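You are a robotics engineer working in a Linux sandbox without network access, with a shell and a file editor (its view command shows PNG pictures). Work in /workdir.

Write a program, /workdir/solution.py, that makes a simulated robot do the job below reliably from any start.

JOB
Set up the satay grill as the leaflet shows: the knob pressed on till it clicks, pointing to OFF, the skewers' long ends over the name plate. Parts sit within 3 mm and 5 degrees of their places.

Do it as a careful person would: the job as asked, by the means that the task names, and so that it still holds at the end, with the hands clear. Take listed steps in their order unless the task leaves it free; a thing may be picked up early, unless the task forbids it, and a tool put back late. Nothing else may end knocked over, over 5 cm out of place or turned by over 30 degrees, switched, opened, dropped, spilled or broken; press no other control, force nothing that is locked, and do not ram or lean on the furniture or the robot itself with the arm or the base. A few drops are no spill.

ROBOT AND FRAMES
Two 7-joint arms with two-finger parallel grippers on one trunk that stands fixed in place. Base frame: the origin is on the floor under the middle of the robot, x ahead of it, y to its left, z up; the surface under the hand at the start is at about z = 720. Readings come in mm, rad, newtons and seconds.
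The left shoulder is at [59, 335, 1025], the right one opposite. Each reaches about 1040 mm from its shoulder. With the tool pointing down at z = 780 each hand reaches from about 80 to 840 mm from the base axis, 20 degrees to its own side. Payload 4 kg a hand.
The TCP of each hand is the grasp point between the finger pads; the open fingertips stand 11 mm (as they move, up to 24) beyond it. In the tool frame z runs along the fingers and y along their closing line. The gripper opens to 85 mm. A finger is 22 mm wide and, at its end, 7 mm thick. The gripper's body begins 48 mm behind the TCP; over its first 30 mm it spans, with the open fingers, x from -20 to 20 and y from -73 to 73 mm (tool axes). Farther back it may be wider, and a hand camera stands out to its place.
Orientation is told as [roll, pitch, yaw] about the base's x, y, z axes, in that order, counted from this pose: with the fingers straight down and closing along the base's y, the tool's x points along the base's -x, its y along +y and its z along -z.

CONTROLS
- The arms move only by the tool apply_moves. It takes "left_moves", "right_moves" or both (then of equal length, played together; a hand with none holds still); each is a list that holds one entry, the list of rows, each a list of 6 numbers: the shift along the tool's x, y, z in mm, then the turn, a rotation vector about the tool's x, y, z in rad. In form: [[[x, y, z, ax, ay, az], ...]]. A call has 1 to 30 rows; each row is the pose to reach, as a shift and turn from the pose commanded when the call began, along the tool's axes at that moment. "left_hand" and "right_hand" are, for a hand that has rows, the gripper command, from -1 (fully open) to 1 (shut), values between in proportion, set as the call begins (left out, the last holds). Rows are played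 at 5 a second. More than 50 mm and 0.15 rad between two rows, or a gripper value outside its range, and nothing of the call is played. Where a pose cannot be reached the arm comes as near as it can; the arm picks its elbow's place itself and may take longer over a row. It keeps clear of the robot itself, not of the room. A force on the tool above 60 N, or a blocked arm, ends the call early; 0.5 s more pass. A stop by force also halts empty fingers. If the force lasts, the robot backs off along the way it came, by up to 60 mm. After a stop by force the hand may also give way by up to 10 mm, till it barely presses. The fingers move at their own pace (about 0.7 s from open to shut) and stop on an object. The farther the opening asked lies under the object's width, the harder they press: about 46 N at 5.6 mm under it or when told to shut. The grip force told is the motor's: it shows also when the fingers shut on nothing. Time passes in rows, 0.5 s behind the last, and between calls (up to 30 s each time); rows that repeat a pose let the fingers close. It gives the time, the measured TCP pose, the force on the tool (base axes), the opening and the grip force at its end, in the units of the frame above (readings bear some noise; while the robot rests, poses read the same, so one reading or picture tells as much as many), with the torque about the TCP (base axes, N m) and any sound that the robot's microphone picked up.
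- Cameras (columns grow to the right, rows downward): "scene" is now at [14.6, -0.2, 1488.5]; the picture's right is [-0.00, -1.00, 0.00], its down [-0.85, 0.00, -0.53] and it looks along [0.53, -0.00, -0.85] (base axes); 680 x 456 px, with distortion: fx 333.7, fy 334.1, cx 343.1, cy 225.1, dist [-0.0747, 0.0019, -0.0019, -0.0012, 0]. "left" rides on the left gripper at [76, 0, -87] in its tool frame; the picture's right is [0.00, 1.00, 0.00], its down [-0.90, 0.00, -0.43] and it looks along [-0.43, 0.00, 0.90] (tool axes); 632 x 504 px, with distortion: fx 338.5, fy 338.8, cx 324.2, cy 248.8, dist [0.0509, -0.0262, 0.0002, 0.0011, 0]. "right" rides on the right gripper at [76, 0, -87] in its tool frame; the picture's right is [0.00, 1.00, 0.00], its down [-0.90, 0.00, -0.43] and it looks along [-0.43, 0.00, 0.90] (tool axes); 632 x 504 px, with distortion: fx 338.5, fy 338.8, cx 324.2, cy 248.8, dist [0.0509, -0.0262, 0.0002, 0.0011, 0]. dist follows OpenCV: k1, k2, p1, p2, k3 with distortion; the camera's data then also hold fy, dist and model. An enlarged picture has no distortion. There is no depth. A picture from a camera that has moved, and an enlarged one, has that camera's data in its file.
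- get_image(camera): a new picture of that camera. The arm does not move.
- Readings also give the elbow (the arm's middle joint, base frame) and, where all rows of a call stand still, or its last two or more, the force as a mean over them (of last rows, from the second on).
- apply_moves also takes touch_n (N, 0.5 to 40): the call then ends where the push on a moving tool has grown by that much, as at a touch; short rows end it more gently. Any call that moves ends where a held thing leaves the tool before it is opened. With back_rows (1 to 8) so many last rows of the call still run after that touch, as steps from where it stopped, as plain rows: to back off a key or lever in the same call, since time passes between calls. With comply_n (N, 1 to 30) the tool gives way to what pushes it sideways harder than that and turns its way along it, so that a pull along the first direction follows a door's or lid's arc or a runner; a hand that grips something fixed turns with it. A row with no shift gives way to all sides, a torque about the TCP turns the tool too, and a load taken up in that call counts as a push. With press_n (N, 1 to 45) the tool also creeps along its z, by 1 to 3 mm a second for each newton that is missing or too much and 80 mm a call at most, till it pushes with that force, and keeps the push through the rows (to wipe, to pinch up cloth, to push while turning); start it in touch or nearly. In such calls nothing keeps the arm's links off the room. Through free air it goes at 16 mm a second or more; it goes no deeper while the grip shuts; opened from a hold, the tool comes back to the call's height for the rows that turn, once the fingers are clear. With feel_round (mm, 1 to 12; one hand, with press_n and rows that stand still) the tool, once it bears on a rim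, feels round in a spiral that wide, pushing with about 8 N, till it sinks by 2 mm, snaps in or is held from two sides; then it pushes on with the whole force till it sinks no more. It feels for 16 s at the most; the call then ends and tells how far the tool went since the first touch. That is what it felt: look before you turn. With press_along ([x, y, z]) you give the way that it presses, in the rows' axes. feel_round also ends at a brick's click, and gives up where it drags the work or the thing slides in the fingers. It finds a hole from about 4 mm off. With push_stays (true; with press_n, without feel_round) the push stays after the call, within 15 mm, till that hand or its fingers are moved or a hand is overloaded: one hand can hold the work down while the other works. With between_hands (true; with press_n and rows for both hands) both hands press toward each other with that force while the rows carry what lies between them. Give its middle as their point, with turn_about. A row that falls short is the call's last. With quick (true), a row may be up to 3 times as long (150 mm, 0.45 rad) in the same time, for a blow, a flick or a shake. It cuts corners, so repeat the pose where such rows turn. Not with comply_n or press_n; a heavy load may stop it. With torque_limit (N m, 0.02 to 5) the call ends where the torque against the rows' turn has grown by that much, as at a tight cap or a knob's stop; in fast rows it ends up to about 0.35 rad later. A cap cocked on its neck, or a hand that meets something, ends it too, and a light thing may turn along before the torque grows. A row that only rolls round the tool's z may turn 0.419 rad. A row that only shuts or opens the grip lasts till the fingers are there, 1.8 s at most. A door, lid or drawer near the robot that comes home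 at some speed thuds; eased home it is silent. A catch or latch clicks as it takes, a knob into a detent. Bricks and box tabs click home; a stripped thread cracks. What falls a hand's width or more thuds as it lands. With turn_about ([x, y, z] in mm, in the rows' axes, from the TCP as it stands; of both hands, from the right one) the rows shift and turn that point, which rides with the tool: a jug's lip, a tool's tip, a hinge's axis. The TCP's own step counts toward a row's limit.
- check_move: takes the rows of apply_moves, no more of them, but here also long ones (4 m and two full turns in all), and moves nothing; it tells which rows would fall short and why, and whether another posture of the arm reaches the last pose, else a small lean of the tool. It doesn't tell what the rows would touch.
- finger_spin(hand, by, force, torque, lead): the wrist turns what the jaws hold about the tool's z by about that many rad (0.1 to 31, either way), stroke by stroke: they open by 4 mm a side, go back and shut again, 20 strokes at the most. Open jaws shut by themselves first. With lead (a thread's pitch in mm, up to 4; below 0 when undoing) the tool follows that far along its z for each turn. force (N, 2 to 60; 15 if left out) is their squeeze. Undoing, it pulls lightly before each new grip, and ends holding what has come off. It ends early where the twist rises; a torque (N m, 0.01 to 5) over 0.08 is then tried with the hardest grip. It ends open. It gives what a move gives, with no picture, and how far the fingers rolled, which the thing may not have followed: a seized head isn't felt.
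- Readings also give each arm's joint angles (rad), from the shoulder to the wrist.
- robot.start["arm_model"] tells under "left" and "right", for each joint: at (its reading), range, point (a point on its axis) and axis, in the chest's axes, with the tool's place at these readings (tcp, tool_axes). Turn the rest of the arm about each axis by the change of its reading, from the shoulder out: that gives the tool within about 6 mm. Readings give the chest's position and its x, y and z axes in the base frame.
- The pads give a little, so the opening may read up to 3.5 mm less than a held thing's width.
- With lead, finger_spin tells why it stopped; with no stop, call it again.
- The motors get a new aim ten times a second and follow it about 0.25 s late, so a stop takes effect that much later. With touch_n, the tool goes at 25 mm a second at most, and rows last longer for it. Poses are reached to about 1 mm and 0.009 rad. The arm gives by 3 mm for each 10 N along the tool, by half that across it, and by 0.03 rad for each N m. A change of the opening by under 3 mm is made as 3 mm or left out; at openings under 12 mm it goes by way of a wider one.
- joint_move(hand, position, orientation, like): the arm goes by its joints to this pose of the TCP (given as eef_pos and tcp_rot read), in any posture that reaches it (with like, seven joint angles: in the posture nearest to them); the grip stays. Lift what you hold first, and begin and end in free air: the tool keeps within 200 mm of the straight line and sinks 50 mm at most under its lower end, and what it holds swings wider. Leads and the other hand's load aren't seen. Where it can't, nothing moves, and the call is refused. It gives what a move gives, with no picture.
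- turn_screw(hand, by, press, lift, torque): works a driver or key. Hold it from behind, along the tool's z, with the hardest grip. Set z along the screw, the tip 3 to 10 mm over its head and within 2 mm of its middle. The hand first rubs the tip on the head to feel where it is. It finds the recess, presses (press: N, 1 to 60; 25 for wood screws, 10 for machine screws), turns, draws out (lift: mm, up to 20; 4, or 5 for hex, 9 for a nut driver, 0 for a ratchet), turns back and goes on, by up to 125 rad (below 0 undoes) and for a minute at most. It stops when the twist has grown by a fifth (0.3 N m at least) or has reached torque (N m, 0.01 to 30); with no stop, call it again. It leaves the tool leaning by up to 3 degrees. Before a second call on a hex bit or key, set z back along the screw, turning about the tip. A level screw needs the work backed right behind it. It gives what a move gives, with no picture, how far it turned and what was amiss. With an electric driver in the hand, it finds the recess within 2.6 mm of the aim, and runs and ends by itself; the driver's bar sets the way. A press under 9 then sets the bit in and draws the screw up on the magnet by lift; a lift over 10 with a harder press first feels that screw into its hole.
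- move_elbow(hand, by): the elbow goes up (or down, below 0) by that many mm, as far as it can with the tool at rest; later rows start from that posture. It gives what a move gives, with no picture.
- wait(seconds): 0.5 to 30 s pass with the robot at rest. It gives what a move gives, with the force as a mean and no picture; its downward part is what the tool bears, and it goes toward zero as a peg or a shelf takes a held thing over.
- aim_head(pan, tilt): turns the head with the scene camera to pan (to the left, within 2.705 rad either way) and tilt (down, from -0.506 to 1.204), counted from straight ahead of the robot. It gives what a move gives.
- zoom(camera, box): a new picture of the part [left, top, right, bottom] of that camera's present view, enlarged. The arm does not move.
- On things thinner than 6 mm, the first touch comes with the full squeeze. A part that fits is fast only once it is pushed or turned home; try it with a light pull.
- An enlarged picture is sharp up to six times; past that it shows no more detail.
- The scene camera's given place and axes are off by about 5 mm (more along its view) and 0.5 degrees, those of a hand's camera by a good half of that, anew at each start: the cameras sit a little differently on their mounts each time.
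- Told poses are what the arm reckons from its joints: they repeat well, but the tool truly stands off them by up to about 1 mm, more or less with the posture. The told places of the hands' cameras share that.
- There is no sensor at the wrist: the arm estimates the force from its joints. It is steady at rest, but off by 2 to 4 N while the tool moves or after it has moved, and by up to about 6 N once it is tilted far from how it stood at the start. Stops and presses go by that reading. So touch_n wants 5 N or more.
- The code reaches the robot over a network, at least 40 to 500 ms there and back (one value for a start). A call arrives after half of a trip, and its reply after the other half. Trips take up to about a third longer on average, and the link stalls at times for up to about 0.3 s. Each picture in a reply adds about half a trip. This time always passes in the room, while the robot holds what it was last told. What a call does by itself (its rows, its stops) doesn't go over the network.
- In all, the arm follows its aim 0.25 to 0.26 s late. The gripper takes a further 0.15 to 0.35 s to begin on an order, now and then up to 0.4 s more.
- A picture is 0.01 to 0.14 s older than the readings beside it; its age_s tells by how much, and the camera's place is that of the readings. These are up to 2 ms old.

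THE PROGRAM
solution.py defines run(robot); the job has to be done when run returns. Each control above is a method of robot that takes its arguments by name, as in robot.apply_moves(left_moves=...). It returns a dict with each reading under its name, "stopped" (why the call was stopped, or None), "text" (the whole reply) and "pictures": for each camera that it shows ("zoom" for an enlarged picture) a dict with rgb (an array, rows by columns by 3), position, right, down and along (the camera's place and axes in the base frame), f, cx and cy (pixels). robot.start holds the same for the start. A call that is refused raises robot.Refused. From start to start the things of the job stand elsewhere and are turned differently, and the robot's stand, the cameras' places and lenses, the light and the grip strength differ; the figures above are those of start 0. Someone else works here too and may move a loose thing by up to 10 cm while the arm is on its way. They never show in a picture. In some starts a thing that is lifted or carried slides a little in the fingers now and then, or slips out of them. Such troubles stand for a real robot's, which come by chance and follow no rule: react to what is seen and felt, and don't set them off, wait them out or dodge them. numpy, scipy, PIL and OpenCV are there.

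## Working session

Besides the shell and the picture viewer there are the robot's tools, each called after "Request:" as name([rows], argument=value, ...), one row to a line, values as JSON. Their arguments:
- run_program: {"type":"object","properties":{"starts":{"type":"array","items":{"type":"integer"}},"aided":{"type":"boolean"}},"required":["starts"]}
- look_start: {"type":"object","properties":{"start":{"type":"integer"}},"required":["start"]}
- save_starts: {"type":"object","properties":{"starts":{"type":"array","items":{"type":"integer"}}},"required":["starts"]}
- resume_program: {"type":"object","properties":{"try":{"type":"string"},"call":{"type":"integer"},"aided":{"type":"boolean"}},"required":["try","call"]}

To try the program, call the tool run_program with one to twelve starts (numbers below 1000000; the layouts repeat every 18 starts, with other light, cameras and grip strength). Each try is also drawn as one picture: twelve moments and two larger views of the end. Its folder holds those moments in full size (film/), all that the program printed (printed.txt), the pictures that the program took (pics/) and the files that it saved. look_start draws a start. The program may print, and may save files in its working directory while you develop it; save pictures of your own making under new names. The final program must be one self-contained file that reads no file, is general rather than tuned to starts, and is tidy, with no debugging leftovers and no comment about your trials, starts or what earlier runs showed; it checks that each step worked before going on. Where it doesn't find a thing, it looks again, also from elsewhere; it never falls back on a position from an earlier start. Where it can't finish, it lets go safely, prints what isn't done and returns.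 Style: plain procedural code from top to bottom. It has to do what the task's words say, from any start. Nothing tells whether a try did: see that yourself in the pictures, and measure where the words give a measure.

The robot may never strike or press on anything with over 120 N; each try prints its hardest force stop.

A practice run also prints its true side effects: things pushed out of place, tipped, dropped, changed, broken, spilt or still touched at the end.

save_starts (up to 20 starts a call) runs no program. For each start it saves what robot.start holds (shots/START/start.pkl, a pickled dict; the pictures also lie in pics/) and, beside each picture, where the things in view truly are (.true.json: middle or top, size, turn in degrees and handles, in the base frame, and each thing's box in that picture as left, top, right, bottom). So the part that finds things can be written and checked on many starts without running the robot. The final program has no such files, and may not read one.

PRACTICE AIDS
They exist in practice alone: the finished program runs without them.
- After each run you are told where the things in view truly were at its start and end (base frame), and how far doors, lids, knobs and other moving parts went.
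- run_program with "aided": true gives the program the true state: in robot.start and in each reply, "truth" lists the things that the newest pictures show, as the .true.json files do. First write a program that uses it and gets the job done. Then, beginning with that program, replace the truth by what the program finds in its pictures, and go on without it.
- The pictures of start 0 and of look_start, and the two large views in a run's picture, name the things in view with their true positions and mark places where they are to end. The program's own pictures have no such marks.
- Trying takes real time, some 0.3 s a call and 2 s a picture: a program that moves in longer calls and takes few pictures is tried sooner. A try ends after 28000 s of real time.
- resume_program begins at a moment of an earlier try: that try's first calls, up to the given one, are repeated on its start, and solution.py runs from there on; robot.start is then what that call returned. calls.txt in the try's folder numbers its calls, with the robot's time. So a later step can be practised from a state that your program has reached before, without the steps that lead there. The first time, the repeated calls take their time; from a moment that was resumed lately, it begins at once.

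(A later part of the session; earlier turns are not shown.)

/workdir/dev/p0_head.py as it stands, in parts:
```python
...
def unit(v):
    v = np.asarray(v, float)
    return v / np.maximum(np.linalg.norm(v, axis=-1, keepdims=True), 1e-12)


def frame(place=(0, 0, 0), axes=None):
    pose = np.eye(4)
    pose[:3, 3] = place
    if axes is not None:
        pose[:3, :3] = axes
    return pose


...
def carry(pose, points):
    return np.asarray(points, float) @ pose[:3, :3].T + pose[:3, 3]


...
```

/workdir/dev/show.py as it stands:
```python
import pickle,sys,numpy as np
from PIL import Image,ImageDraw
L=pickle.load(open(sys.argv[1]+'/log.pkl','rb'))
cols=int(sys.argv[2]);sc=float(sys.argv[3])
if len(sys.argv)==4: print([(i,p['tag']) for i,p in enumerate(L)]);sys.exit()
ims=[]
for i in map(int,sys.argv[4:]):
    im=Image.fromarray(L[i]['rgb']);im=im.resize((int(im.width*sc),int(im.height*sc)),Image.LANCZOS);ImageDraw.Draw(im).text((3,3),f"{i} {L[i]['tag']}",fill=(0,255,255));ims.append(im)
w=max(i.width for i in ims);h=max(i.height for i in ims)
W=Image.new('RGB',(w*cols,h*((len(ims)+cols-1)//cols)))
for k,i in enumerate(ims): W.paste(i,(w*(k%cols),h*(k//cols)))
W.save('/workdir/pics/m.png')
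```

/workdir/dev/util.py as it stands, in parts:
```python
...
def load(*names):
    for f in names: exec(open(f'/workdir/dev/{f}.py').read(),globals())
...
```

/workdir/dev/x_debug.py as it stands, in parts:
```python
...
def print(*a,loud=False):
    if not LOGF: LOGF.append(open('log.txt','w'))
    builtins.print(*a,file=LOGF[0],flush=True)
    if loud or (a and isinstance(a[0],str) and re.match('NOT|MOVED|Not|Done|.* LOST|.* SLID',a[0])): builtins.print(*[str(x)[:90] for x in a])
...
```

Request:
run_program(starts=[0,7,14,6,13,17,22,26], aided=true)

```text
start 0: the program ran to its end; ended at 711 s after 341 calls; force stops 0; side effects: none; picture: runs/010_start0/film.png
truly, at the start (base frame, mm): drip liner middle [581.0, -442.0, 744.0], turned 168.0 degrees; burner tube middle [389.0, 30.0, 756.0], turned -90.0 degrees; flame tent middle [400.0, -271.0, 751.0], turned 77.0 degrees; flame tent middle [535.0, -301.0, 751.0], turned 0.0 degrees; flame tent middle [645.0, -301.0, 751.0], turned 0.0 degrees; notched rail middle [476.0, 20.0, 748.0], turned -90.0 degrees; notched rail middle [433.0, 20.0, 748.0], turned -90.0 degrees; satay skewer middle [410.0, 300.0, 748.0], turned 0.0 degrees; satay skewer middle [460.0, 300.0, 748.0], turned 0.0 degrees; satay skewer middle [510.0, 300.0, 748.0], turned 0.0 degrees; satay skewer middle [560.0, 300.0, 748.0], turned 0.0 degrees; satay skewer middle [610.0, 300.0, 748.0], turned 0.0 degrees; satay skewer middle [660.0, 300.0, 748.0], turned 0.0 degrees; grill knob middle [356.0, -143.0, 742.0], turned 113.0 degrees; grill body middle [585.0, -44.0, 784.0], turned -90.0 degrees; grill board middle [535.0, -30.0, 739.0], turned -90.0 degrees
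truly, at the end (base frame, mm): drip liner middle [584.0, -5.0, 764.0], turned -90.0 degrees; burner tube middle [584.0, -6.0, 782.0], turned -90.0 degrees; flame tent middle [583.0, 79.0, 809.0], turned 90.0 degrees; flame tent middle [584.0, -5.0, 809.0], turned 90.0 degrees; flame tent middle [585.0, -89.0, 809.0], turned 91.0 degrees; notched rail middle [522.0, -6.0, 833.0], turned -90.0 degrees; notched rail middle [646.0, -5.0, 833.0], turned -90.0 degrees; satay skewer middle [564.0, -101.0, 838.0], turned -89.0 degrees; satay skewer middle [564.0, -63.0, 838.0], turned -89.0 degrees; satay skewer middle [564.0, -26.0, 837.0], turned -89.0 degrees; satay skewer middle [564.0, 13.0, 838.0], turned -89.0 degrees; satay skewer middle [564.0, 51.0, 838.0], turned -89.0 degrees; satay skewer middle [563.0, 89.0, 838.0], turned -89.0 degrees; grill knob middle [356.0, -143.0, 742.0], turned 113.0 degrees; grill body middle [584.0, -45.0, 784.0], turned -90.0 degrees; grill board middle [535.0, -30.0, 739.0], turned -90.0 degrees
rail SLID 49 [-0.15 -0.1  -2.93] [ 0.01  0.23 -0.11]
rail SLID 54 [-1.98  0.03  2.26] [-0.    1.16  0.06]
rail SLID 55 [ 2.06 -0.12 -2.2 ] [ 0.01 -1.01  0.06]
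NOT DONE knob

start 7: the program ran to its end; ended at 721 s after 336 calls; force stops 0; side effects: none; picture: runs/010_start7/film.png
truly, at the start (base frame, mm): drip liner middle [585.0, -425.0, 744.0], turned 0.0 degrees; burner tube middle [439.0, 30.0, 756.0], turned -90.0 degrees; flame tent middle [475.0, -301.0, 751.0], turned 0.0 degrees; flame tent middle [585.0, -301.0, 751.0], turned 0.0 degrees; flame tent middle [695.0, -301.0, 751.0], turned 0.0 degrees; notched rail middle [526.0, 20.0, 748.0], turned -90.0 degrees; notched rail middle [483.0, 20.0, 748.0], turned -90.0 degrees; satay skewer middle [460.0, 300.0, 748.0], turned 0.0 degrees; satay skewer middle [510.0, 300.0, 748.0], turned 0.0 degrees; satay skewer middle [560.0, 300.0, 748.0], turned 0.0 degrees; satay skewer middle [610.0, 300.0, 748.0], turned 0.0 degrees; satay skewer middle [660.0, 300.0, 748.0], turned 0.0 degrees; satay skewer middle [710.0, 300.0, 748.0], turned 0.0 degrees; grill knob middle [406.0, -196.0, 742.0], turned -87.0 degrees; grill body middle [635.0, -44.0, 784.0], turned -90.0 degrees; grill board middle [585.0, -30.0, 739.0], turned -90.0 degrees
truly, at the end (base frame, mm): drip liner middle [635.0, -5.0, 764.0], turned 90.0 degrees; burner tube middle [635.0, -6.0, 782.0], turned -90.0 degrees; flame tent middle [635.0, 78.0, 809.0], turned 90.0 degrees; flame tent middle [635.0, -6.0, 809.0], turned 90.0 degrees; flame tent middle [635.0, -89.0, 809.0], turned 90.0 degrees; notched rail middle [573.0, -5.0, 833.0], turned -90.0 degrees; notched rail middle [697.0, -5.0, 833.0], turned -90.0 degrees; satay skewer middle [617.0, -100.0, 838.0], turned -90.0 degrees; satay skewer middle [616.0, -62.0, 838.0], turned -91.0 degrees;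 satay skewer middle [616.0, -24.0, 837.0], turned -90.0 degrees; satay skewer middle [617.0, 13.0, 838.0], turned -90.0 degrees; satay skewer middle [616.0, 52.0, 838.0], turned -91.0 degrees; satay skewer middle [616.0, 90.0, 837.0], turned -90.0 degrees; grill knob middle [406.0, -196.0, 742.0], turned -87.0 degrees; grill body middle [635.0, -44.0, 784.0], turned -90.0 degrees; grill board middle [585.0, -30.0, 739.0], turned -90.0 degrees
liner SLID 23 [-0.62 -0.13 -5.43] [0.01 0.99 0.09]
tent SLID 34 [-0.78 -0.15 -9.52] [ 0.01  2.05 -0.01]
rail SLID 51 [ 0.67 -0.25 -3.65] [-0.01 -0.35 -0.05]
NOT DONE knob

start 14: the program ran to its end; ended at 657 s after 344 calls; force stops 0; side effects: none; picture: runs/010_start14/film.png
truly, at the start (base frame, mm): drip liner middle [512.0, -476.0, 743.0], turned 7.0 degrees; burner tube middle [339.0, 30.0, 756.0], turned -90.0 degrees; flame tent middle [375.0, -301.0, 751.0], turned 0.0 degrees; flame tent middle [485.0, -301.0, 751.0], turned 0.0 degrees; flame tent middle [595.0, -301.0, 751.0], turned 0.0 degrees; notched rail middle [426.0, 20.0, 748.0], turned -90.0 degrees; notched rail middle [383.0, 20.0, 748.0], turned -90.0 degrees; satay skewer middle [360.0, 300.0, 748.0], turned 0.0 degrees; satay skewer middle [410.0, 300.0, 748.0], turned 0.0 degrees; satay skewer middle [460.0, 300.0, 748.0], turned 0.0 degrees; satay skewer middle [510.0, 300.0, 748.0], turned 0.0 degrees; satay skewer middle [560.0, 300.0, 748.0], turned 0.0 degrees; satay skewer middle [610.0, 300.0, 748.0], turned 0.0 degrees; grill knob middle [330.0, -173.0, 749.0], turned 159.0 degrees; grill body middle [535.0, -44.0, 784.0], turned -90.0 degrees; leaf platter middle [485.0, 301.0, 737.0], turned -90.0 degrees
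truly, at the end (base frame, mm): drip liner middle [536.0, -5.0, 764.0], turned 90.0 degrees; burner tube middle [535.0, -6.0, 782.0], turned -90.0 degrees; flame tent middle [535.0, 79.0, 809.0], turned 90.0 degrees; flame tent middle [535.0, -4.0, 809.0], turned 90.0 degrees; flame tent middle [535.0, -89.0, 809.0], turned 90.0 degrees; notched rail middle [473.0, -5.0, 833.0], turned -90.0 degrees; notched rail middle [597.0, -4.0, 833.0], turned -90.0 degrees; satay skewer middle [516.0, -100.0, 838.0], turned -89.0 degrees; satay skewer middle [516.0, -62.0, 837.0], turned -89.0 degrees; satay skewer middle [516.0, -25.0, 838.0], turned -89.0 degrees; satay skewer middle [515.0, 15.0, 838.0], turned -89.0 degrees; satay skewer middle [515.0, 52.0, 837.0], turned -89.0 degrees; satay skewer middle [516.0, 91.0, 837.0], turned -89.0 degrees; grill knob middle [475.0, -177.0, 829.0], turned -90.0 degrees; leaf platter middle [485.0, 301.0, 737.0], turned -90.0 degrees; grill body middle [535.0, -44.0, 784.0], turned -90.0 degrees
tent SLID 39 [ 0.29 -0.02 -6.88] [0.01 0.61 0.06]
knob SLID 59 [ 0.56  0.34 -3.09] [-0.01  0.07 -0.04]

start 6: the program ran to its end; ended at 623 s after 324 calls; force stops 0; side effects: none; picture: runs/010_start6/film.png
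truly, at the start (base frame, mm): drip liner middle [612.0, -443.0, 744.0], turned -173.0 degrees; burner tube middle [489.0, 30.0, 756.0], turned -90.0 degrees; flame tent middle [525.0, -301.0, 751.0], turned 0.0 degrees; flame tent middle [635.0, -269.0, 751.0], turned -89.0 degrees; flame tent middle [745.0, -301.0, 751.0], turned 0.0 degrees; notched rail middle [576.0, 20.0, 748.0], turned -90.0 degrees; notched rail middle [533.0, 20.0, 748.0], turned -90.0 degrees; satay skewer middle [510.0, 300.0, 748.0], turned 0.0 degrees; satay skewer middle [560.0, 300.0, 748.0], turned 0.0 degrees; satay skewer middle [610.0, 300.0, 748.0], turned 0.0 degrees; satay skewer middle [660.0, 300.0, 748.0], turned 0.0 degrees; satay skewer middle [710.0, 300.0, 748.0], turned 0.0 degrees; satay skewer middle [760.0, 300.0, 748.0], turned 0.0 degrees; grill knob middle [500.0, -157.0, 749.0], turned -21.0 degrees; grill board middle [635.0, -30.0, 739.0], turned -90.0 degrees; leaf platter middle [635.0, 301.0, 737.0], turned -90.0 degrees
truly, at the end (base frame, mm): drip liner middle [612.0, -443.0, 744.0], turned -173.0 degrees; burner tube middle [685.0, -6.0, 782.0], turned -90.0 degrees; flame tent middle [685.0, 79.0, 809.0], turned 90.0 degrees; flame tent middle [685.0, -5.0, 809.0], turned -90.0 degrees; flame tent middle [685.0, -89.0, 809.0], turned 90.0 degrees; notched rail middle [623.0, -5.0, 833.0], turned -90.0 degrees; notched rail middle [747.0, -6.0, 833.0], turned 90.0 degrees; satay skewer middle [665.0, -100.0, 838.0], turned -90.0 degrees; satay skewer middle [665.0, -63.0, 838.0], turned -91.0 degrees; satay skewer middle [667.0, -24.0, 838.0], turned -90.0 degrees; satay skewer middle [666.0, 14.0, 838.0], turned -90.0 degrees; satay skewer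 middle [667.0, 52.0, 838.0], turned -90.0 degrees; satay skewer middle [667.0, 91.0, 838.0], turned -90.0 degrees; grill knob middle [625.0, -177.0, 829.0], turned -90.0 degrees; leaf platter middle [635.0, 301.0, 737.0], turned -90.0 degrees
NOT DONE liner

start 13: the program ran to its end; ended at 636 s after 345 calls; force stops 0; side effects: none; picture: runs/010_start13/film.png
truly, at the start (base frame, mm): drip liner middle [604.0, -442.0, 744.0], turned 169.0 degrees; burner tube middle [489.0, 30.0, 756.0], turned -90.0 degrees; flame tent middle [506.0, -303.0, 751.0], turned -66.0 degrees; flame tent middle [635.0, -301.0, 751.0], turned 0.0 degrees; flame tent middle [745.0, -301.0, 751.0], turned 0.0 degrees; notched rail middle [576.0, 20.0, 748.0], turned -90.0 degrees; notched rail middle [533.0, 20.0, 748.0], turned -90.0 degrees; satay skewer middle [510.0, 300.0, 748.0], turned 0.0 degrees; satay skewer middle [560.0, 300.0, 748.0], turned 0.0 degrees; satay skewer middle [610.0, 300.0, 748.0], turned 0.0 degrees; satay skewer middle [660.0, 300.0, 748.0], turned 0.0 degrees; satay skewer middle [710.0, 300.0, 748.0], turned 0.0 degrees; satay skewer middle [760.0, 300.0, 748.0], turned 0.0 degrees; grill knob middle [488.0, -176.0, 749.0], turned -113.0 degrees; leaf platter middle [635.0, 301.0, 737.0], turned -90.0 degrees; grill body middle [685.0, -44.0, 784.0], turned -90.0 degrees
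truly, at the end (base frame, mm): drip liner middle [684.0, -6.0, 764.0], turned -90.0 degrees; burner tube middle [685.0, -6.0, 782.0], turned -90.0 degrees; flame tent middle [685.0, 78.0, 809.0], turned 90.0 degrees; flame tent middle [685.0, -4.0, 809.0], turned 90.0 degrees; flame tent middle [685.0, -90.0, 809.0], turned 90.0 degrees; notched rail middle [623.0, -5.0, 833.0], turned -90.0 degrees; notched rail middle [747.0, -5.0, 833.0], turned 90.0 degrees; satay skewer middle [665.0, -101.0, 838.0], turned -90.0 degrees; satay skewer middle [667.0, -63.0, 838.0], turned -90.0 degrees; satay skewer middle [667.0, -25.0, 838.0], turned -90.0 degrees; satay skewer middle [667.0, 13.0, 838.0], turned -90.0 degrees; satay skewer middle [666.0, 51.0, 838.0], turned -90.0 degrees; satay skewer middle [666.0, 89.0, 838.0], turned -90.0 degrees; grill knob middle [625.0, -177.0, 829.0], turned -90.0 degrees; leaf platter middle [635.0, 301.0, 737.0], turned -90.0 degrees

start 17: the program ran to its end; ended at 716 s after 334 calls; force stops 0; side effects: none; picture: runs/010_start17/film.png
truly, at the start (base frame, mm): drip liner middle [635.0, -425.0, 744.0], turned 0.0 degrees; burner tube middle [489.0, 30.0, 756.0], turned -90.0 degrees; flame tent middle [500.0, -273.0, 751.0], turned -162.0 degrees; flame tent middle [635.0, -301.0, 751.0], turned 0.0 degrees; flame tent middle [745.0, -301.0, 751.0], turned 0.0 degrees; notched rail middle [576.0, 20.0, 748.0], turned -90.0 degrees; notched rail middle [533.0, 20.0, 748.0], turned -90.0 degrees; satay skewer middle [510.0, 300.0, 748.0], turned 0.0 degrees; satay skewer middle [560.0, 300.0, 748.0], turned 0.0 degrees; satay skewer middle [610.0, 300.0, 748.0], turned 0.0 degrees; satay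 skewer middle [660.0, 300.0, 748.0], turned 0.0 degrees; satay skewer middle [710.0, 300.0, 748.0], turned 0.0 degrees; satay skewer middle [760.0, 300.0, 748.0], turned 0.0 degrees; grill knob middle [474.0, -163.0, 749.0], turned -97.0 degrees; grill body middle [685.0, -44.0, 784.0], turned -90.0 degrees; grill board middle [635.0, -30.0, 739.0], turned -90.0 degrees
truly, at the end (base frame, mm): drip liner middle [685.0, -5.0, 764.0], turned 90.0 degrees; burner tube middle [685.0, -5.0, 782.0], turned -90.0 degrees; flame tent middle [685.0, 79.0, 809.0], turned -90.0 degrees; flame tent middle [686.0, -5.0, 809.0], turned 90.0 degrees; flame tent middle [685.0, -89.0, 809.0], turned 90.0 degrees; notched rail middle [623.0, -6.0, 833.0], turned -90.0 degrees; notched rail middle [747.0, -5.0, 833.0], turned 90.0 degrees; satay skewer middle [666.0, -100.0, 838.0], turned -90.0 degrees; satay skewer middle [667.0, -62.0, 838.0], turned -90.0 degrees; satay skewer middle [666.0, -24.0, 838.0], turned -90.0 degrees; satay skewer middle [666.0, 14.0, 838.0], turned -90.0 degrees; satay skewer middle [665.0, 51.0, 838.0], turned -90.0 degrees; satay skewer middle [666.0, 89.0, 838.0], turned -90.0 degrees; grill knob middle [625.0, -177.0, 829.0], turned -90.0 degrees; leaf platter middle [635.0, 301.0, 737.0], turned -90.0 degrees
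rail SLID 55 [ 1.29  0.11 -2.92] [ 0.01 -0.1   0.02]

start 22: the program ran to its end; ended at 750 s after 330 calls; force stops 0; side effects: none; picture: runs/010_start22/film.png
truly, at the start (base frame, mm): drip liner middle [518.0, -453.0, 744.0], turned -170.0 degrees; burner tube middle [389.0, 30.0, 756.0], turned -90.0 degrees; flame tent middle [425.0, -301.0, 751.0], turned 0.0 degrees; flame tent middle [535.0, -301.0, 751.0], turned 0.0 degrees; flame tent middle [645.0, -301.0, 751.0], turned 0.0 degrees; notched rail middle [476.0, 20.0, 748.0], turned -90.0 degrees; notched rail middle [433.0, 20.0, 748.0], turned -90.0 degrees; satay skewer middle [410.0, 300.0, 748.0], turned 0.0 degrees; satay skewer middle [460.0, 300.0, 748.0], turned 0.0 degrees; satay skewer middle [510.0, 300.0, 748.0], turned 0.0 degrees; satay skewer middle [560.0, 300.0, 748.0], turned 0.0 degrees; satay skewer middle [610.0, 300.0, 748.0], turned 0.0 degrees; satay skewer middle [660.0, 300.0, 748.0], turned 0.0 degrees; grill knob middle [425.0, -207.0, 749.0], turned -4.0 degrees; grill body middle [585.0, -44.0, 784.0], turned -90.0 degrees; grill board middle [535.0, -30.0, 739.0], turned -90.0 degrees
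truly, at the end (base frame, mm): drip liner middle [585.0, -5.0, 764.0], turned -90.0 degrees; burner tube middle [585.0, -6.0, 782.0], turned -90.0 degrees; flame tent middle [584.0, 79.0, 809.0], turned 90.0 degrees; flame tent middle [585.0, -5.0, 809.0], turned 90.0 degrees; flame tent middle [586.0, -89.0, 809.0], turned 90.0 degrees; notched rail middle [523.0, -6.0, 833.0], turned -90.0 degrees; notched rail middle [647.0, -6.0, 833.0], turned -90.0 degrees; satay skewer middle [565.0, -101.0, 838.0], turned -90.0 degrees; satay skewer middle [565.0, -63.0, 838.0], turned -90.0 degrees; satay skewer middle [566.0, -24.0, 838.0], turned -90.0 degrees; satay skewer middle [566.0, 14.0, 838.0], turned -90.0 degrees; satay skewer middle [566.0, 52.0, 838.0], turned -90.0 degrees; satay skewer middle [566.0, 90.0, 838.0], turned -90.0 degrees; grill knob middle [525.0, -177.0, 829.0], turned -90.0 degrees; leaf platter middle [535.0, 301.0, 737.0], turned -90.0 degrees; grill body middle [585.0, -44.0, 784.0], turned -90.0 degrees

start 26: the program ran to its end; ended at 761 s after 328 calls; force stops 0; side effects: none; picture: runs/010_start26/film.png
truly, at the start (base frame, mm): drip liner middle [485.0, -425.0, 744.0], turned 0.0 degrees; burner tube middle [339.0, 30.0, 756.0], turned -90.0 degrees; flame tent middle [375.0, -301.0, 751.0], turned 0.0 degrees; flame tent middle [485.0, -301.0, 751.0], turned 0.0 degrees; flame tent middle [595.0, -301.0, 751.0], turned 0.0 degrees; notched rail middle [426.0, 20.0, 748.0], turned -90.0 degrees; notched rail middle [383.0, 20.0, 748.0], turned -90.0 degrees; satay skewer middle [360.0, 300.0, 748.0], turned 0.0 degrees; satay skewer middle [410.0, 300.0, 748.0], turned 0.0 degrees; satay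 skewer middle [460.0, 300.0, 748.0], turned 0.0 degrees; satay skewer middle [510.0, 300.0, 748.0], turned 0.0 degrees; satay skewer middle [560.0, 300.0, 748.0], turned 0.0 degrees; satay skewer middle [610.0, 300.0, 748.0], turned 0.0 degrees; grill knob middle [392.0, -190.0, 749.0], turned -102.0 degrees; grill body middle [535.0, -44.0, 784.0], turned -90.0 degrees; grill board middle [485.0, -30.0, 739.0], turned -90.0 degrees
truly, at the end (base frame, mm): drip liner middle [536.0, -6.0, 764.0], turned 90.0 degrees; burner tube middle [535.0, -6.0, 782.0], turned -90.0 degrees; flame tent middle [535.0, 79.0, 809.0], turned 90.0 degrees; flame tent middle [536.0, -5.0, 809.0], turned 90.0 degrees; flame tent middle [536.0, -90.0, 809.0], turned 90.0 degrees; notched rail middle [473.0, -5.0, 833.0], turned -90.0 degrees; notched rail middle [596.0, -6.0, 833.0], turned -90.0 degrees; satay skewer middle [516.0, -100.0, 838.0], turned -90.0 degrees; satay skewer middle [516.0, -62.0, 838.0], turned -90.0 degrees; satay skewer middle [516.0, -24.0, 838.0], turned -90.0 degrees; satay skewer middle [516.0, 13.0, 838.0], turned -90.0 degrees; satay skewer middle [517.0, 52.0, 838.0], turned -90.0 degrees; satay skewer middle [517.0, 89.0, 838.0], turned -90.0 degrees; grill knob middle [475.0, -177.0, 829.0], turned -90.0 degrees; leaf platter middle [485.0, 301.0, 737.0], turned -90.0 degrees; grill body middle [535.0, -44.0, 784.0], turned -90.0 degrees
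```

```bash
cd /workdir; for s in 0 7; do grep -n "knob\|TILTED" runs/010_start$s/log.txt | cut -c1-220; done; grep -n "liner\|TILTED" runs/010_start6/log.txt | cut -c1-220; python3 dev/show.py runs/010_start0 1 1 | tr ')' '\n' | grep knob;  python3 dev/show.py runs/010_start6 1 1 | tr ')' '\n' | grep liner
```

```text
77:TILTED {'name': 'flame tent', 'centre': [400.0, -271.0, 751.0], 'size': [76.0, 108.0, 32.0], 'yaw': 78.0, 'tilt': 8, 'foot_top_z': [726.0, 776.0]} [ 401.5 -269.5  735.2] yaw 77.31 tilt 8.2
209:TILTED {'name': 'grill knob', 'centre': [356.0, -143.0, 742.0], 'size': [36.0, 35.0, 28.0], 'yaw': 113.0, 'tilt': 38, 'foot_top_z': [716.0, 768.0]} [ 364.5 -142.   730.9] yaw -146.40 tilt 37.5
210:== knob located #57 [-160.28   33.78  -84.77] [  48.99  -13.14 -145.02] est-truth [-0.1  1.2  0. ] truth [356.0, -143.0, 742.0] 113.0 38 cpu 36.0
211:knob plan #57 (np.float64(9.8), '[ 340.57 -141.43  762.08] [ -9.88 -36.55  26.66]', 23)
215:TILTED {'name': 'grill knob', 'centre': [356.0, -143.0, 742.0], 'size': [36.0, 35.0, 28.0], 'yaw': 113.0, 'tilt': 38, 'foot_top_z': [716.0, 768.0]} [ 364.7 -142.6  731.2] yaw -147.75 tilt 37.3
216:== knob located #58 [-160.     33.16  -84.55] [  49.18  -12.03 -146.09] est-truth [0.3 0.5 0.3] truth [356.0, -143.0, 742.0] 113.0 38 cpu 37.4
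217:knob plan #58 (np.float64(9.6), '[ 340.98 -142.37  762.4 ] [ -9.   -36.5   25.65]', 23)
223:TILTED {'name': 'grill knob', 'centre': [356.0, -143.0, 742.0], 'size': [36.0, 35.0, 28.0], 'yaw': 113.0, 'tilt': 38, 'foot_top_z': [716.0, 768.0]} [ 364.8 -142.7  730.8] yaw -147.34 tilt 37.5
224:== knob located #59 [-159.96   33.07  -84.87] [  49.44  -12.32 -145.73] est-truth [ 0.2  0.4 -0.1] truth [356.0, -143.0, 742.0] 113.0 38 cpu 38.7
225:knob plan #59 (np.float64(9.6), '[ 340.86 -142.41  761.96] [ -9.23 -36.74  25.9 ]', 23)
231:TILTED {'name': 'grill knob', 'centre': [356.0, -143.0, 742.0], 'size': [36.0, 35.0, 28.0], 'yaw': 113.0, 'tilt': 38, 'foot_top_z': [716.0, 768.0]} [ 364.9 -142.5  731.1] yaw -146.88 tilt 37.5
232:== knob located #60 [-159.88   33.21  -84.66] [  49.18  -12.44 -145.37] est-truth [0.4 0.6 0.2] truth [356.0, -143.0, 742.0] 113.0 38 cpu 40.1
233:knob plan #60 None
234:NOT DONE knob
206:TILTED {'name': 'grill knob', 'centre': [406.0, -196.0, 742.0], 'size': [36.0, 35.0, 28.0], 'yaw': -87.0, 'tilt': 38, 'foot_top_z': [719.0, 764.0]} [ 414.2 -196.   730.7] yaw 4.57 tilt 38.0
207:== knob located #58 [-160.66  -18.51  -85.22] [ -1.46 -38.     3.41] est-truth [-0.4  0.  -0.3] truth [406.0, -196.0, 742.0] -87.0 38 cpu 31.2
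208:knob plan #58 (np.float64(2.3), '[ 390.05 -195.85  761.6 ] [  57.53   -2.23 -167.05]', 23)
213:TILTED {'name': 'grill knob', 'centre': [406.0, -196.0, 742.0], 'size': [36.0, 35.0, 28.0], 'yaw': -87.0, 'tilt': 38, 'foot_top_z': [719.0, 764.0]} [ 414.8 -196.4  731. ] yaw 3.94 tilt 37.9
214:== knob located #59 [-160.1   -18.9   -84.91] [ -1.59 -37.89   2.84] est-truth [ 0.2 -0.3  0. ] truth [406.0, -196.0, 742.0] -87.0 38 cpu 32.5
215:knob plan #59 (np.float64(2.3), '[ 390.66 -196.02  761.95] [  57.55   -2.44 -167.63]', 23)
219:TILTED {'name': 'grill knob', 'centre': [406.0, -196.0, 742.0], 'size': [36.0, 35.0, 28.0], 'yaw': -87.0, 'tilt': 38, 'foot_top_z': [719.0, 764.0]} [ 414.6 -196.1  730.7] yaw 5.76 tilt 38.0
220:== knob located #60 [-160.25  -18.53  -85.2 ] [ -1.44 -37.98   4.43] est-truth [ 0.  -0.1 -0.3] truth [406.0, -196.0, 742.0] -87.0 38 cpu 33.7
221:knob plan #60 (np.float64(2.2), '[ 390.47 -196.1   761.64] [  57.19   -2.2  -166.1 ]', 23)
227:TILTED {'name': 'grill knob', 'centre': [406.0, -196.0, 742.0], 'size': [36.0, 35.0, 28.0], 'yaw': -87.0, 'tilt': 38, 'foot_top_z': [719.0, 764.0]} [ 414.7 -196.4  730.8] yaw 3.72 tilt 38.1
228:== knob located #61 [-160.21  -18.82  -85.14] [ -1.39 -38.03   2.71] est-truth [ 0.  -0.2 -0.2] truth [406.0, -196.0, 742.0] -87.0 38 cpu 34.8
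229:knob plan #61 None
230:NOT DONE knob
23:== liner located #20 [438.72 -71.98 -19.21] [ -0.     0.07 -83.16] est-truth [ 0.1 -1.2  1.2] truth [612.0, -443.0, 744.0] -173.0 0 cpu 3.7
24:liner plan #20 (np.float64(8.6), '[ 607.78 -444.74  767.74] [  15.18    0.95 -172.68]', 23)
28:== liner located #21 [438.64 -71.03 -20.23] [ -0.07  -0.2  -83.16] est-truth [ 1.  -1.1  0.1] truth [612.0, -443.0, 744.0] -173.0 0 cpu 4.1
29:liner plan #21 (np.float64(8.6), '[ 608.85 -444.58  766.74] [  14.84    0.75 -172.7 ]', 23)
33:== liner located #22 [438.52 -72.24 -19.36] [  0.01   0.1  -83.11] est-truth [-0.2 -1.   1. ] truth [612.0, -443.0, 744.0] -173.0 0 cpu 4.5
34:liner plan #22 (np.float64(8.6), '[ 607.51 -444.55  767.59] [  15.21    0.97 -172.63]', 23)
38:== liner located #23 [438.4  -72.16 -19.4 ] [ -0.03   0.04 -83.16] est-truth [-0.1 -0.9  1. ] truth [612.0, -443.0, 744.0] -173.0 0 cpu 4.9
39:liner plan #23 None
40:NOT DONE liner
, (57, ' knob located'
, (58, ' knob located'
, (59, ' knob located'
, (60, ' knob located'
, (20, ' liner located'
, (21, ' liner located'
, (22, ' liner located'
, (23, ' liner located'
```

```bash
cd /workdir; python3 dev/show.py runs/010_start0 3 0.75 0 1 2 3 4 10 17 18 19
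```

```text
(no output)
```

View /workdir/pics/m.png

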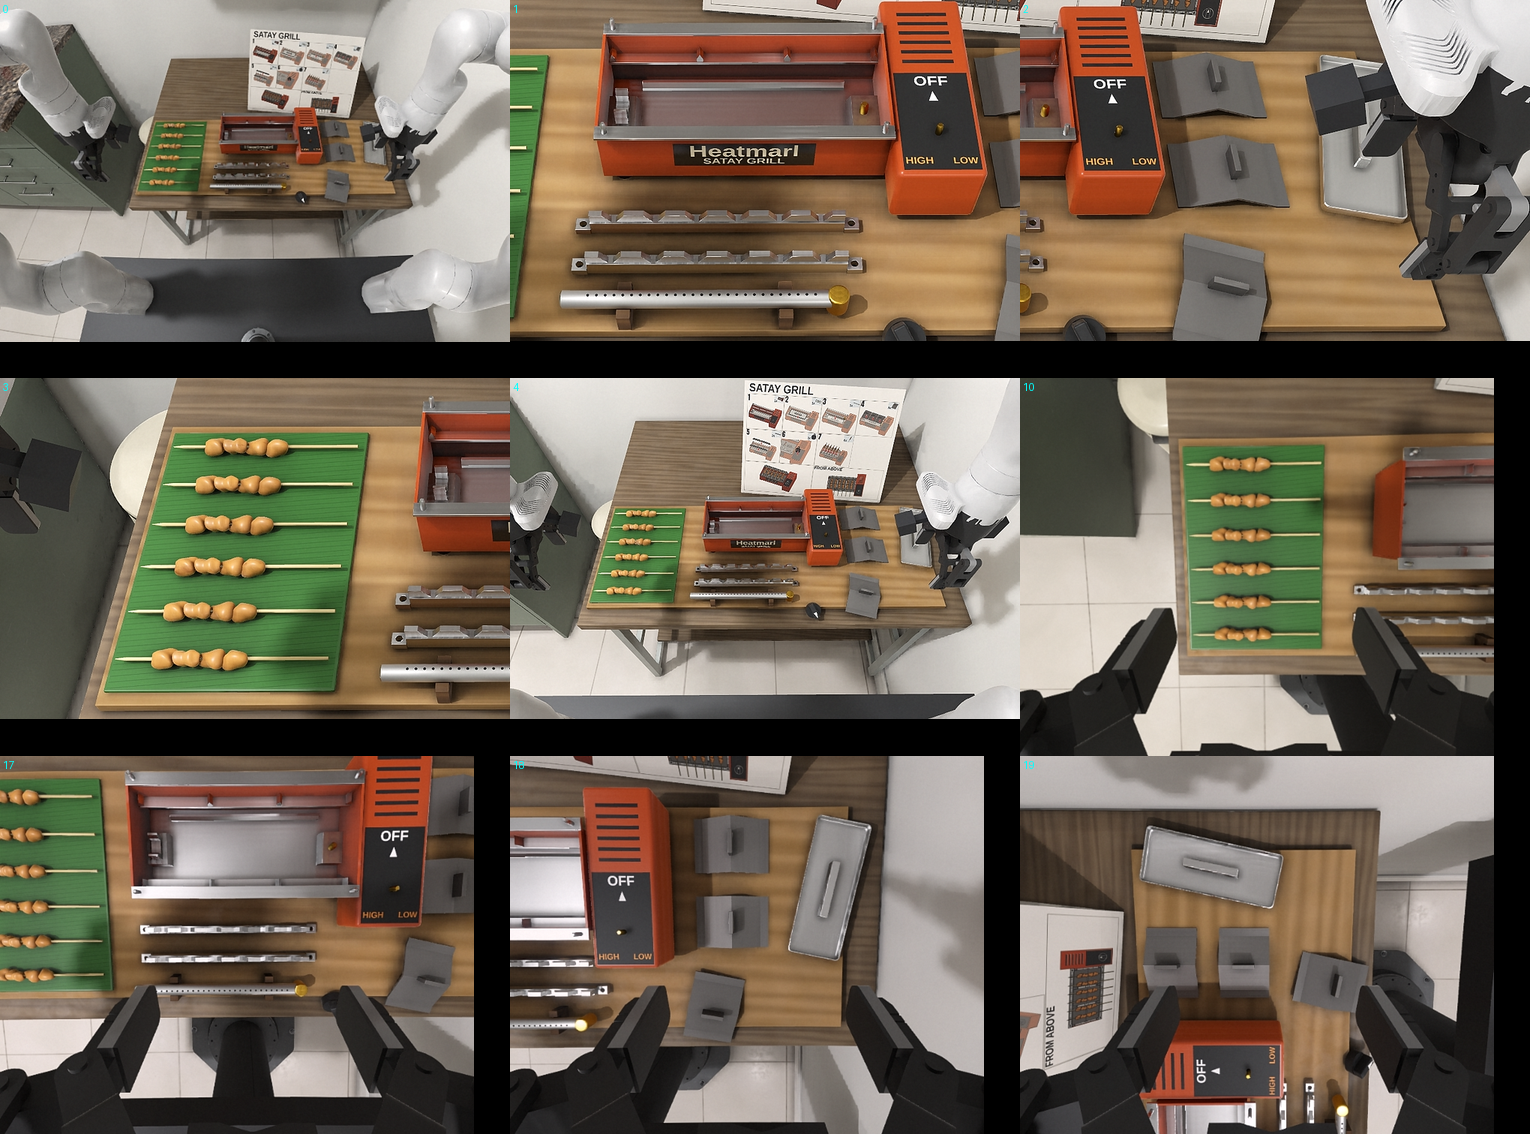

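```bash
cd /workdir; sed -n 207,222p runs/010_start0/log.txt | cut -c1-420; echo; sed -n 204,213p runs/010_start7/log.txt | cut -c1-420; echo; sed -n 21,28p runs/010_start6/log.txt | cut -c1-420; python3 - <<'E'
import pickle
s=pickle.load(open('shots/0/start.pkl','rb'))
for k,v in s['arm_model']['right'].items(): print(k,v)
E
```

```text
== rail located #56 [-0.31  0.03  0.14] [-0.01 -0.01 -0.01] est-truth [-0.1  0.7  0.2] truth [522.0, -6.0, 833.0] -90.0 0 cpu 35.0
   [412.7] right n=30 {'right_hand': -1.0} pos [385.1, -133.4, 849.8] rot [-0.348, -0.442, 1.845] F [0.1, 3.3, 1.2] w 85.1 0.1 elb -471.1 j7 -0.284 ['the right upper arm leant on something, up to 32 N', 'stops so far: 1', 'stopped in row 25 (right hand): the arm was blocked (upper arm on something outside); the commanded pose is now the measured one']
TILTED {'name': 'grill knob', 'centre': [356.0, -143.0, 742.0], 'size': [36.0, 35.0, 28.0], 'yaw': 113.0, 'tilt': 38, 'foot_top_z': [716.0, 768.0]} [ 364.5 -142.   730.9] yaw -146.40 tilt 37.5
== knob located #57 [-160.28   33.78  -84.77] [  48.99  -13.14 -145.02] est-truth [-0.1  1.2  0. ] truth [356.0, -143.0, 742.0] 113.0 38 cpu 36.0
knob plan #57 (np.float64(9.8), '[ 340.57 -141.43  762.08] [ -9.88 -36.55  26.66]', 23)
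   [416.4] right n=5 {'right_hand': 0.46} pos [385.3, -133.0, 849.9] rot [-0.349, -0.44, 1.846] F [0.1, 3.4, 1.2] w 23.0 0.1 elb -470.1 j7 -0.283 ['stops so far: 1']
   [420.6] right n=30 {'right_hand': 0.46} pos [365.7, -129.8, 834.6] rot [-0.365, 0.356, 3.11] F [0.4, 2.1, 2.5] w 23.0 0.0 elb -478.0 j7 0.82 ['right hand out of reach, approached as far as the arm can: row 13 (row 13: joint 4 at its end (1 is at the shoulder); short by 5.0 mm and 0.14 rad)', 'the right upper arm leant on something, up to 23 N', 'stops so far: 2', 'stopped in row 13 (right hand): the arm was blocke
   [422.1] right n=30 {'right_hand': -1.0} pos [366.0, -129.1, 836.2] rot [-0.306, 0.399, -3.063] F [-0.8, 3.0, 0.1] w 75.5 0.0 elb -479.1 j7 0.955 ['the right upper arm leant on something, up to 25 N', 'stops so far: 3', 'stopped in row 2 (right hand): the arm was blocked (upper arm on something outside); the commanded pose is now the measured one']
TILTED {'name': 'grill knob', 'centre': [356.0, -143.0, 742.0], 'size': [36.0, 35.0, 28.0], 'yaw': 113.0, 'tilt': 38, 'foot_top_z': [716.0, 768.0]} [ 364.7 -142.6  731.2] yaw -147.75 tilt 37.3
== knob located #58 [-160.     33.16  -84.55] [  49.18  -12.03 -146.09] est-truth [0.3 0.5 0.3] truth [356.0, -143.0, 742.0] 113.0 38 cpu 37.4
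knob plan #58 (np.float64(9.6), '[ 340.98 -142.37  762.4 ] [ -9.   -36.5   25.65]', 23)
   [426.4] right n=5 {'right_hand': 0.46} pos [366.3, -130.3, 836.9] rot [-0.304, 0.407, -3.065] F [0.4, 2.1, 1.9] w 23.0 0.1 elb -478.0 j7 0.944 ['the right upper arm leant on something, up to 13 N', 'stops so far: 3']
   [427.9] right n=29 {'right_hand': 0.46} pos [365.5, -129.6, 834.9] rot [-0.189, 0.459, -2.839] F [-1.2, 3.1, 0.5] w 23.0 0.1 elb -473.0 j7 1.154 ['right hand out of reach, approached as far as the arm can: row 3 (row 3: joint 4 at its end (1 is at the shoulder); short by 5.0 mm and 0.14 rad)', 'the right upper arm leant on something, up to 13 N', 'stops so far: 3']
    move_elbow {'hand': 'right', 'by': 60} ['stops so far: 3'] [353.1, -451.0, 1302.1]
   [431.4] right n=28 {'right_hand': -1.0} pos [364.2, -129.2, 834.1] rot [-0.061, 0.482, -2.611] F [0.8, 2.6, 0.2] w 85.1 0.0 elb -462.0 j7 1.337 ['right hand out of reach, approached as far as the arm can: row 3 (row 3: joint 4 at its end (1 is at the shoulder); short by 5.0 mm and 0.14 rad)', 'stops so far: 3']
    move_elbow {'hand': 'right', 'by': 60} ['stops so far: 3'] [357.9, -441.1, 1301.0]

== rail located #57 [ 0.4   0.41 -0.09] [-0.01 -0.1   0.12] est-truth [ 0.6 -1.1  0.4] truth [573.0, -5.0, 833.0] -90.0 0 cpu 30.4
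   [419.7] right n=16 {'right_hand': -1.0} pos [444.5, -203.2, 840.9] rot [-0.524, 0.178, -2.85] F [0.8, 1.5, -1.9] w 85.2 0.0 elb -464.1 j7 0.663 ['the right upper arm leant on something, up to 43 N', 'stops so far: 1', 'stopped in row 13 (right hand): the arm was blocked (upper arm on something outside); the commanded pose is now the measured one']
TILTED {'name': 'grill knob', 'centre': [406.0, -196.0, 742.0], 'size': [36.0, 35.0, 28.0], 'yaw': -87.0, 'tilt': 38, 'foot_top_z': [719.0, 764.0]} [ 414.2 -196.   730.7] yaw 4.57 tilt 38.0
== knob located #58 [-160.66  -18.51  -85.22] [ -1.46 -38.     3.41] est-truth [-0.4  0.  -0.3] truth [406.0, -196.0, 742.0] -87.0 38 cpu 31.2
knob plan #58 (np.float64(2.3), '[ 390.05 -195.85  761.6 ] [  57.53   -2.23 -167.05]', 23)
   [423.4] right n=5 {'right_hand': 0.46} pos [444.5, -203.1, 841.0] rot [-0.524, 0.178, -2.85] F [0.9, 1.5, -2.0] w 23.6 0.1 elb -464.1 j7 0.663 ['stops so far: 1']
   [426.1] right n=11 {'right_hand': 0.46} pos [396.4, -199.0, 813.0] rot [-0.154, 0.424, -3.0] F [1.2, -0.9, 0.2] w 23.6 0.0 elb -412.0 j7 0.771 ['right hand out of reach, approached as far as the arm can: row 6 (row 6: joint 4 at its end (1 is at the shoulder); short by 13.0 mm and 0.105 rad)', 'stops so far: 1']
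   [427.7] right n=7 {'right_hand': -1.0} pos [396.4, -198.6, 813.5] rot [-0.15, 0.429, -3.005] F [2.1, 0.3, -0.2] w 85.2 0.0 elb -449.1 j7 0.93 ['right hand out of reach, approached as far as the arm can: row 1 (row 1: joint 4 at its end (1 is at the shoulder); short by 5.0 mm and 0.035 rad)', 'stops so far: 1']
    move_elbow {'hand': 'right', 'by': 60} ['right hand out of reach, approached as far as the arm can: row 1', 'stops so far: 1'] [306.0, -442.1, 1346.9]
TILTED {'name': 'grill knob', 'centre': [406.0, -196.0, 742.0], 'size': [36.0, 35.0, 28.0], 'yaw': -87.0, 'tilt': 38, 'foot_top_z': [719.0, 764.0]} [ 414.8 -196.4  731. ] yaw 3.94 tilt 37.9

parts 14
   [70.3] right n=18 {'right_hand': -1.0} pos [552.4, -431.2, 839.5] rot [0.223, 0.698, -2.921] F [2.7, 0.1, -0.8] w 85.1 0.1 elb -336.0 j7 -0.164 
== liner located #20 [438.72 -71.98 -19.21] [ -0.     0.07 -83.16] est-truth [ 0.1 -1.2  1.2] truth [612.0, -443.0, 744.0] -173.0 0 cpu 3.7
liner plan #20 (np.float64(8.6), '[ 607.78 -444.74  767.74] [  15.18    0.95 -172.68]', 23)
   [73.3] right n=5 {'right_hand': 0.46} pos [552.6, -431.1, 839.8] rot [0.223, 0.698, -2.921] F [2.9, 0.0, -0.8] w 23.1 0.1 elb -335.9 j7 -0.164 
   [76.1] right n=8 {'right_hand': 0.46} pos [582.3, -440.8, 823.3] rot [0.094, 0.393, -2.99] F [1.4, 0.1, -0.1] w 23.1 0.0 elb -460.1 j7 -0.328 ['the right upper arm leant on something, up to 45 N', 'hardest press of base, trunk or arm so far: 44 N', 'stops so far: 1', 'stopped in row 5 (right hand): the arm was blocked (upper arm on something outside); the commanded pose is now the measured one']
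   [78.4] right n=7 {'right_hand': -1.0} pos [552.6, -432.0, 840.2] rot [0.22, 0.694, -2.927] F [0.5, -1.1, -0.9] w 85.1 0.0 elb -340.9 j7 -0.148 ['hardest press of base, trunk or arm so far: 44 N', 'stops so far: 1']
== liner located #21 [438.64 -71.03 -20.23] [ -0.07  -0.2  -83.16] est-truth [ 1.  -1.1  0.1] truth [612.0, -443.0, 744.0] -173.0 0 cpu 4.1
at [-0.20874, 0.31835, -0.85085, 1.4954, 0.23963, 1.43588, 2.49268]
range [[-3.05433, 3.05433], [-2.19911, 2.19911], [-3.05433, 3.05433], [0.03491, 2.53073], [-3.05433, 3.05433], [-2.04204, 2.04204], [-3.05433, 3.05433]]
point [[60.0, -330.0, -128.4], [58.9, -335.3, 0.0], [122.0, -355.1, 199.8], [182.8, -363.7, 401.1], [343.8, -233.8, 374.6], [427.3, -170.2, 360.4], [427.2, -170.0, 193.0]]
axis [[0.0, 0.0, 1.0], [0.2073, 0.9783, 0.0], [-0.3062, 0.0649, -0.9498], [-0.5619, 0.793, 0.2353], [-0.7893, -0.5991, 0.1342], [-0.6046, 0.7966, 0.0002], [-0.0001, -0.0003, 1.0]]
slides [False, False, False, False, False, False, False]
tcp [427.2, -170.0, 50.9]
tool_axes [[-1.0, -0.0003, -0.0001], [-0.0003, 1.0, 0.0003], [0.0001, 0.0003, -1.0]]
```

```bash
cd /workdir; head -12 runs/010_start6/calls.txt | cut -c1-300; cat > dev/k1.py <<'E'
exec(open('/workdir/dev/util.py').read());load('p0_head','p1_solid','p2_shapes','p3_edge','p5_motion')
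np.set_printoptions(suppress=True,linewidth=200,precision=2)
S=pickle.load(open('/workdir/shots/6/start.pkl','rb'))
def fk(hand,q):
    a=S['arm_model'][hand];T=frame(S['chest position'],np.transpose(S['chest axes']));P=[];A=[]
    for p,ax,d in zip(a['point'],a['axis'],np.array(q)-a['at']):
        P.append(carry(T,p));A.append(T[:3,:3]@ax);R=Rotation.from_rotvec(unit(ax)*d).as_matrix();T=T@frame(p-R@p,R)
    return T@frame(a['tcp'],np.transpose(a['tool_axes'])),np.array(P),np.array(A)
def swivel(P):
    s=np.r_[P[0,:2],P[1,2]];n=unit(P[5]-s);up=unit((0,0,1)-n*n[2]);e=P[3]-s
    return np.degrees(np.arctan2(e@np.cross(n,up),e@up)),np.linalg.norm(P[5]-s)
if __name__=='__main__':
  for run,ids in(('010_start6',range(12,34)),('010_start0',range(54,62))):
    L=pickle.load(open(f'/workdir/runs/{run}/log.pkl','rb'))
    for i in ids:
        st=L[i]['st'];q=st['right_joint angles'];T,P,A=fk('right',q)
        print(i,L[i]['tag'][:14].ljust(14),np.array(q),np.array(st['right_eef_pos']).round(),st['right_elbow'],P[5].round(),np.round(swivel(P)))
E
python3 dev/k1.py
```

```text
1 3.8 s apply_moves
2 7.7 s apply_moves
3 7.9 s get_image
4 8.1 s zoom
5 8.2 s zoom
6 8.4 s zoom
7 8.5 s zoom
8 12.2 s apply_moves
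9 12.3 s get_image
10 15.2 s apply_moves
11 15.4 s get_image
12 18.3 s apply_moves
12                [ 0.32  0.85 -0.35  0.81  0.28  1.37  1.  ] [663. -46. 980.] [362.1, -235.9, 1303.0] [ 623.  -62. 1287.] [ 18. 676.]
13                [ 0.2   0.65 -0.29  1.25  0.03  0.85  0.38] [665. -46. 984.] [311.1, -284.8, 1359.9] [ 572. -138. 1265.] [ 13. 597.]
14                [ 0.25  0.95 -0.01  0.57  0.01  1.62 -0.26] [ 695. -165.  979.] [392.1, -251.0, 1271.0] [ 694. -165. 1289.] [  4. 706.]
15                [ 0.77  0.66  0.13  1.2   0.24  0.95 -0.79] [617.  34. 984.] [250.0, -153.1, 1356.0] [ 486.   34. 1265.] [ -3. 610.]
16                [ 0.52  0.79  0.33  0.93 -0.26  1.31 -1.82] [664. -85. 974.] [323.9, -187.1, 1319.9] [ 624. -104. 1281.] [-13. 660.]
17                [ 0.75  0.5   0.08  1.36  0.21  1.02 -0.77] [ 550.   -5. 1016.] [210.0, -196.8, 1394.0] [ 444.   -5. 1307.] [ -1. 576.]
18                [ 0.04  0.34  0.07  1.61 -0.04  0.84  0.05] [ 599. -336. 1016.] [199.9, -330.0, 1422.1] [ 492. -336. 1307.] [ -0. 516.]
19                [ 0.46  0.65  0.53  1.15  0.03  1.42 -1.59] [ 605. -331. 1016.] [294.9, -222.0, 1357.0] [ 605. -225. 1307.] [-19. 623.]
20  liner located [-0.    0.59  0.35  2.35  0.49 -0.58 -0.16] [ 552. -431.  840.] [296.9, -336.0, 1373.0] [ 348. -407. 1071.] [-10. 302.]
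21  liner located [-0.02  0.58  0.33  2.35  0.48 -0.56 -0.15] [ 553. -432.  840.] [294.1, -340.9, 1373.9] [ 349. -408. 1072.] [ -9. 303.]
22  liner located [-0.08  0.58  0.25  2.34  0.43 -0.54 -0.08] [ 554. -432.  840.] [290.9, -354.1, 1375.9] [ 351. -408. 1072.] [ -7. 305.]
23  liner located [-0.15  0.57  0.15  2.35  0.34 -0.52  0.02] [ 552. -432.  840.] [284.9, -370.0, 1378.0] [ 349. -407. 1072.] [ -3. 302.]
24  burner locate [ 1.1   0.82  0.82  1.41 -0.61  1.19 -1.78] [489.   7. 876.] [208.1, -56.9, 1309.0] [ 490.    8. 1186.] [-33. 570.]
25  burner hover  [ 1.08  0.9   0.77  1.46 -0.67  1.07 -1.74] [489.  10. 819.] [222.0, -41.0, 1283.9] [ 490.   10. 1129.] [-32. 558.]
26  burner held   [ 1.08  0.9   0.78  1.46 -0.67  1.07 -1.74] [490.   9. 819.] [222.1, -40.0, 1284.2] [ 491.   10. 1129.] [-33. 558.]
27  burner held b [ 0.62  1.17  0.74  0.55 -0.67  1.54 -1.83] [686. -26. 863.] [382.2, -111.1, 1185.0] [ 685.  -27. 1173.] [-37. 710.]
28  burner held b [ 0.63  1.2   0.73  0.62 -0.67  1.46 -1.8 ] [685. -25. 824.] [382.1, -103.0, 1172.9] [ 685.  -26. 1133.] [-36. 703.]
29  burner grill  [ 0.73  0.98  0.78  0.93 -0.68  1.31 -1.69] [671. -37. 900.] [328.0, -101.0, 1255.0] [ 635.  -56. 1207.] [-36. 662.]
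30  tent located  [ 0.22  0.47  0.18  2.19 -0.36  0.15  0.27] [ 502. -301.  832.] [247.0, -293.8, 1400.2] [ 396. -301. 1124.] [ -4. 352.]
31  tent hover    [ 0.18  0.5   0.13  2.2  -0.37  0.11  0.29] [ 502. -301.  819.] [261.1, -298.0, 1393.0] [ 397. -301. 1110.] [ -3. 349.]
32  tent held     [ 0.19  0.51  0.15  2.15 -0.36  0.15  0.27] [ 517. -301.  822.] [264.2, -296.2, 1390.8] [ 412. -302. 1113.] [ -3. 364.]
33  tent held ten [ 0.39  1.13 -0.19  0.57 -0.14  1.29  1.14] [685.  71. 879.] [412.9, -188.9, 1206.1] [ 685.  -35. 1170.] [ 13. 706.]
54  rail held rai [ 0.43  0.8  -0.35  1.29  0.28  1.11  0.76] [523.  -3. 871.] [333.9, -210.0, 1320.9] [ 523.   -2. 1180.] [ 16. 588.]
55  rail held rai [ 0.44  0.8  -0.34  1.29  0.29  1.12  0.76] [524.  -9. 869.] [334.1, -208.0, 1318.8] [ 525.   -1. 1179.] [ 16. 590.]
56  rail grill ra [ 0.48  0.75 -0.36  1.09  0.26  1.35  0.77] [523.  20. 954.] [316.1, -203.2, 1334.1] [ 523.   23. 1263.] [ 17. 629.]
57  knob located  [-0.56  0.66 -1.03  2.4  -1.32 -0.14 -0.28] [ 385. -133.  850.] [272.0, -471.1, 1360.0] [ 317. -282. 1113.] [ 34. 276.]
58  knob located  [-0.41  0.98 -1.45  2.52 -1.26 -0.95  0.95] [ 366. -129.  836.] [373.0, -479.1, 1262.8] [ 258. -231. 1108.] [ 62. 237.]
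59  knob located  [-0.32  0.87 -1.33  2.53 -1.23 -0.89  1.26] [ 364. -129.  834.] [357.9, -441.1, 1301.0] [ 250. -218. 1107.] [ 53. 235.]
60  knob located  [-0.24  0.88 -1.33  2.53 -1.26 -0.97  1.62] [ 362. -128.  831.] [368.1, -415.1, 1299.1] [ 241. -202. 1106.] [ 53. 237.]
61  skewer locate [-0.52  0.73 -1.52  2.44 -1.71 -0.84  2.25] [ 354. -168.  871.] [293.2, -478.1, 1343.1] [ 258. -224. 1160.] [ 50. 262.]
```

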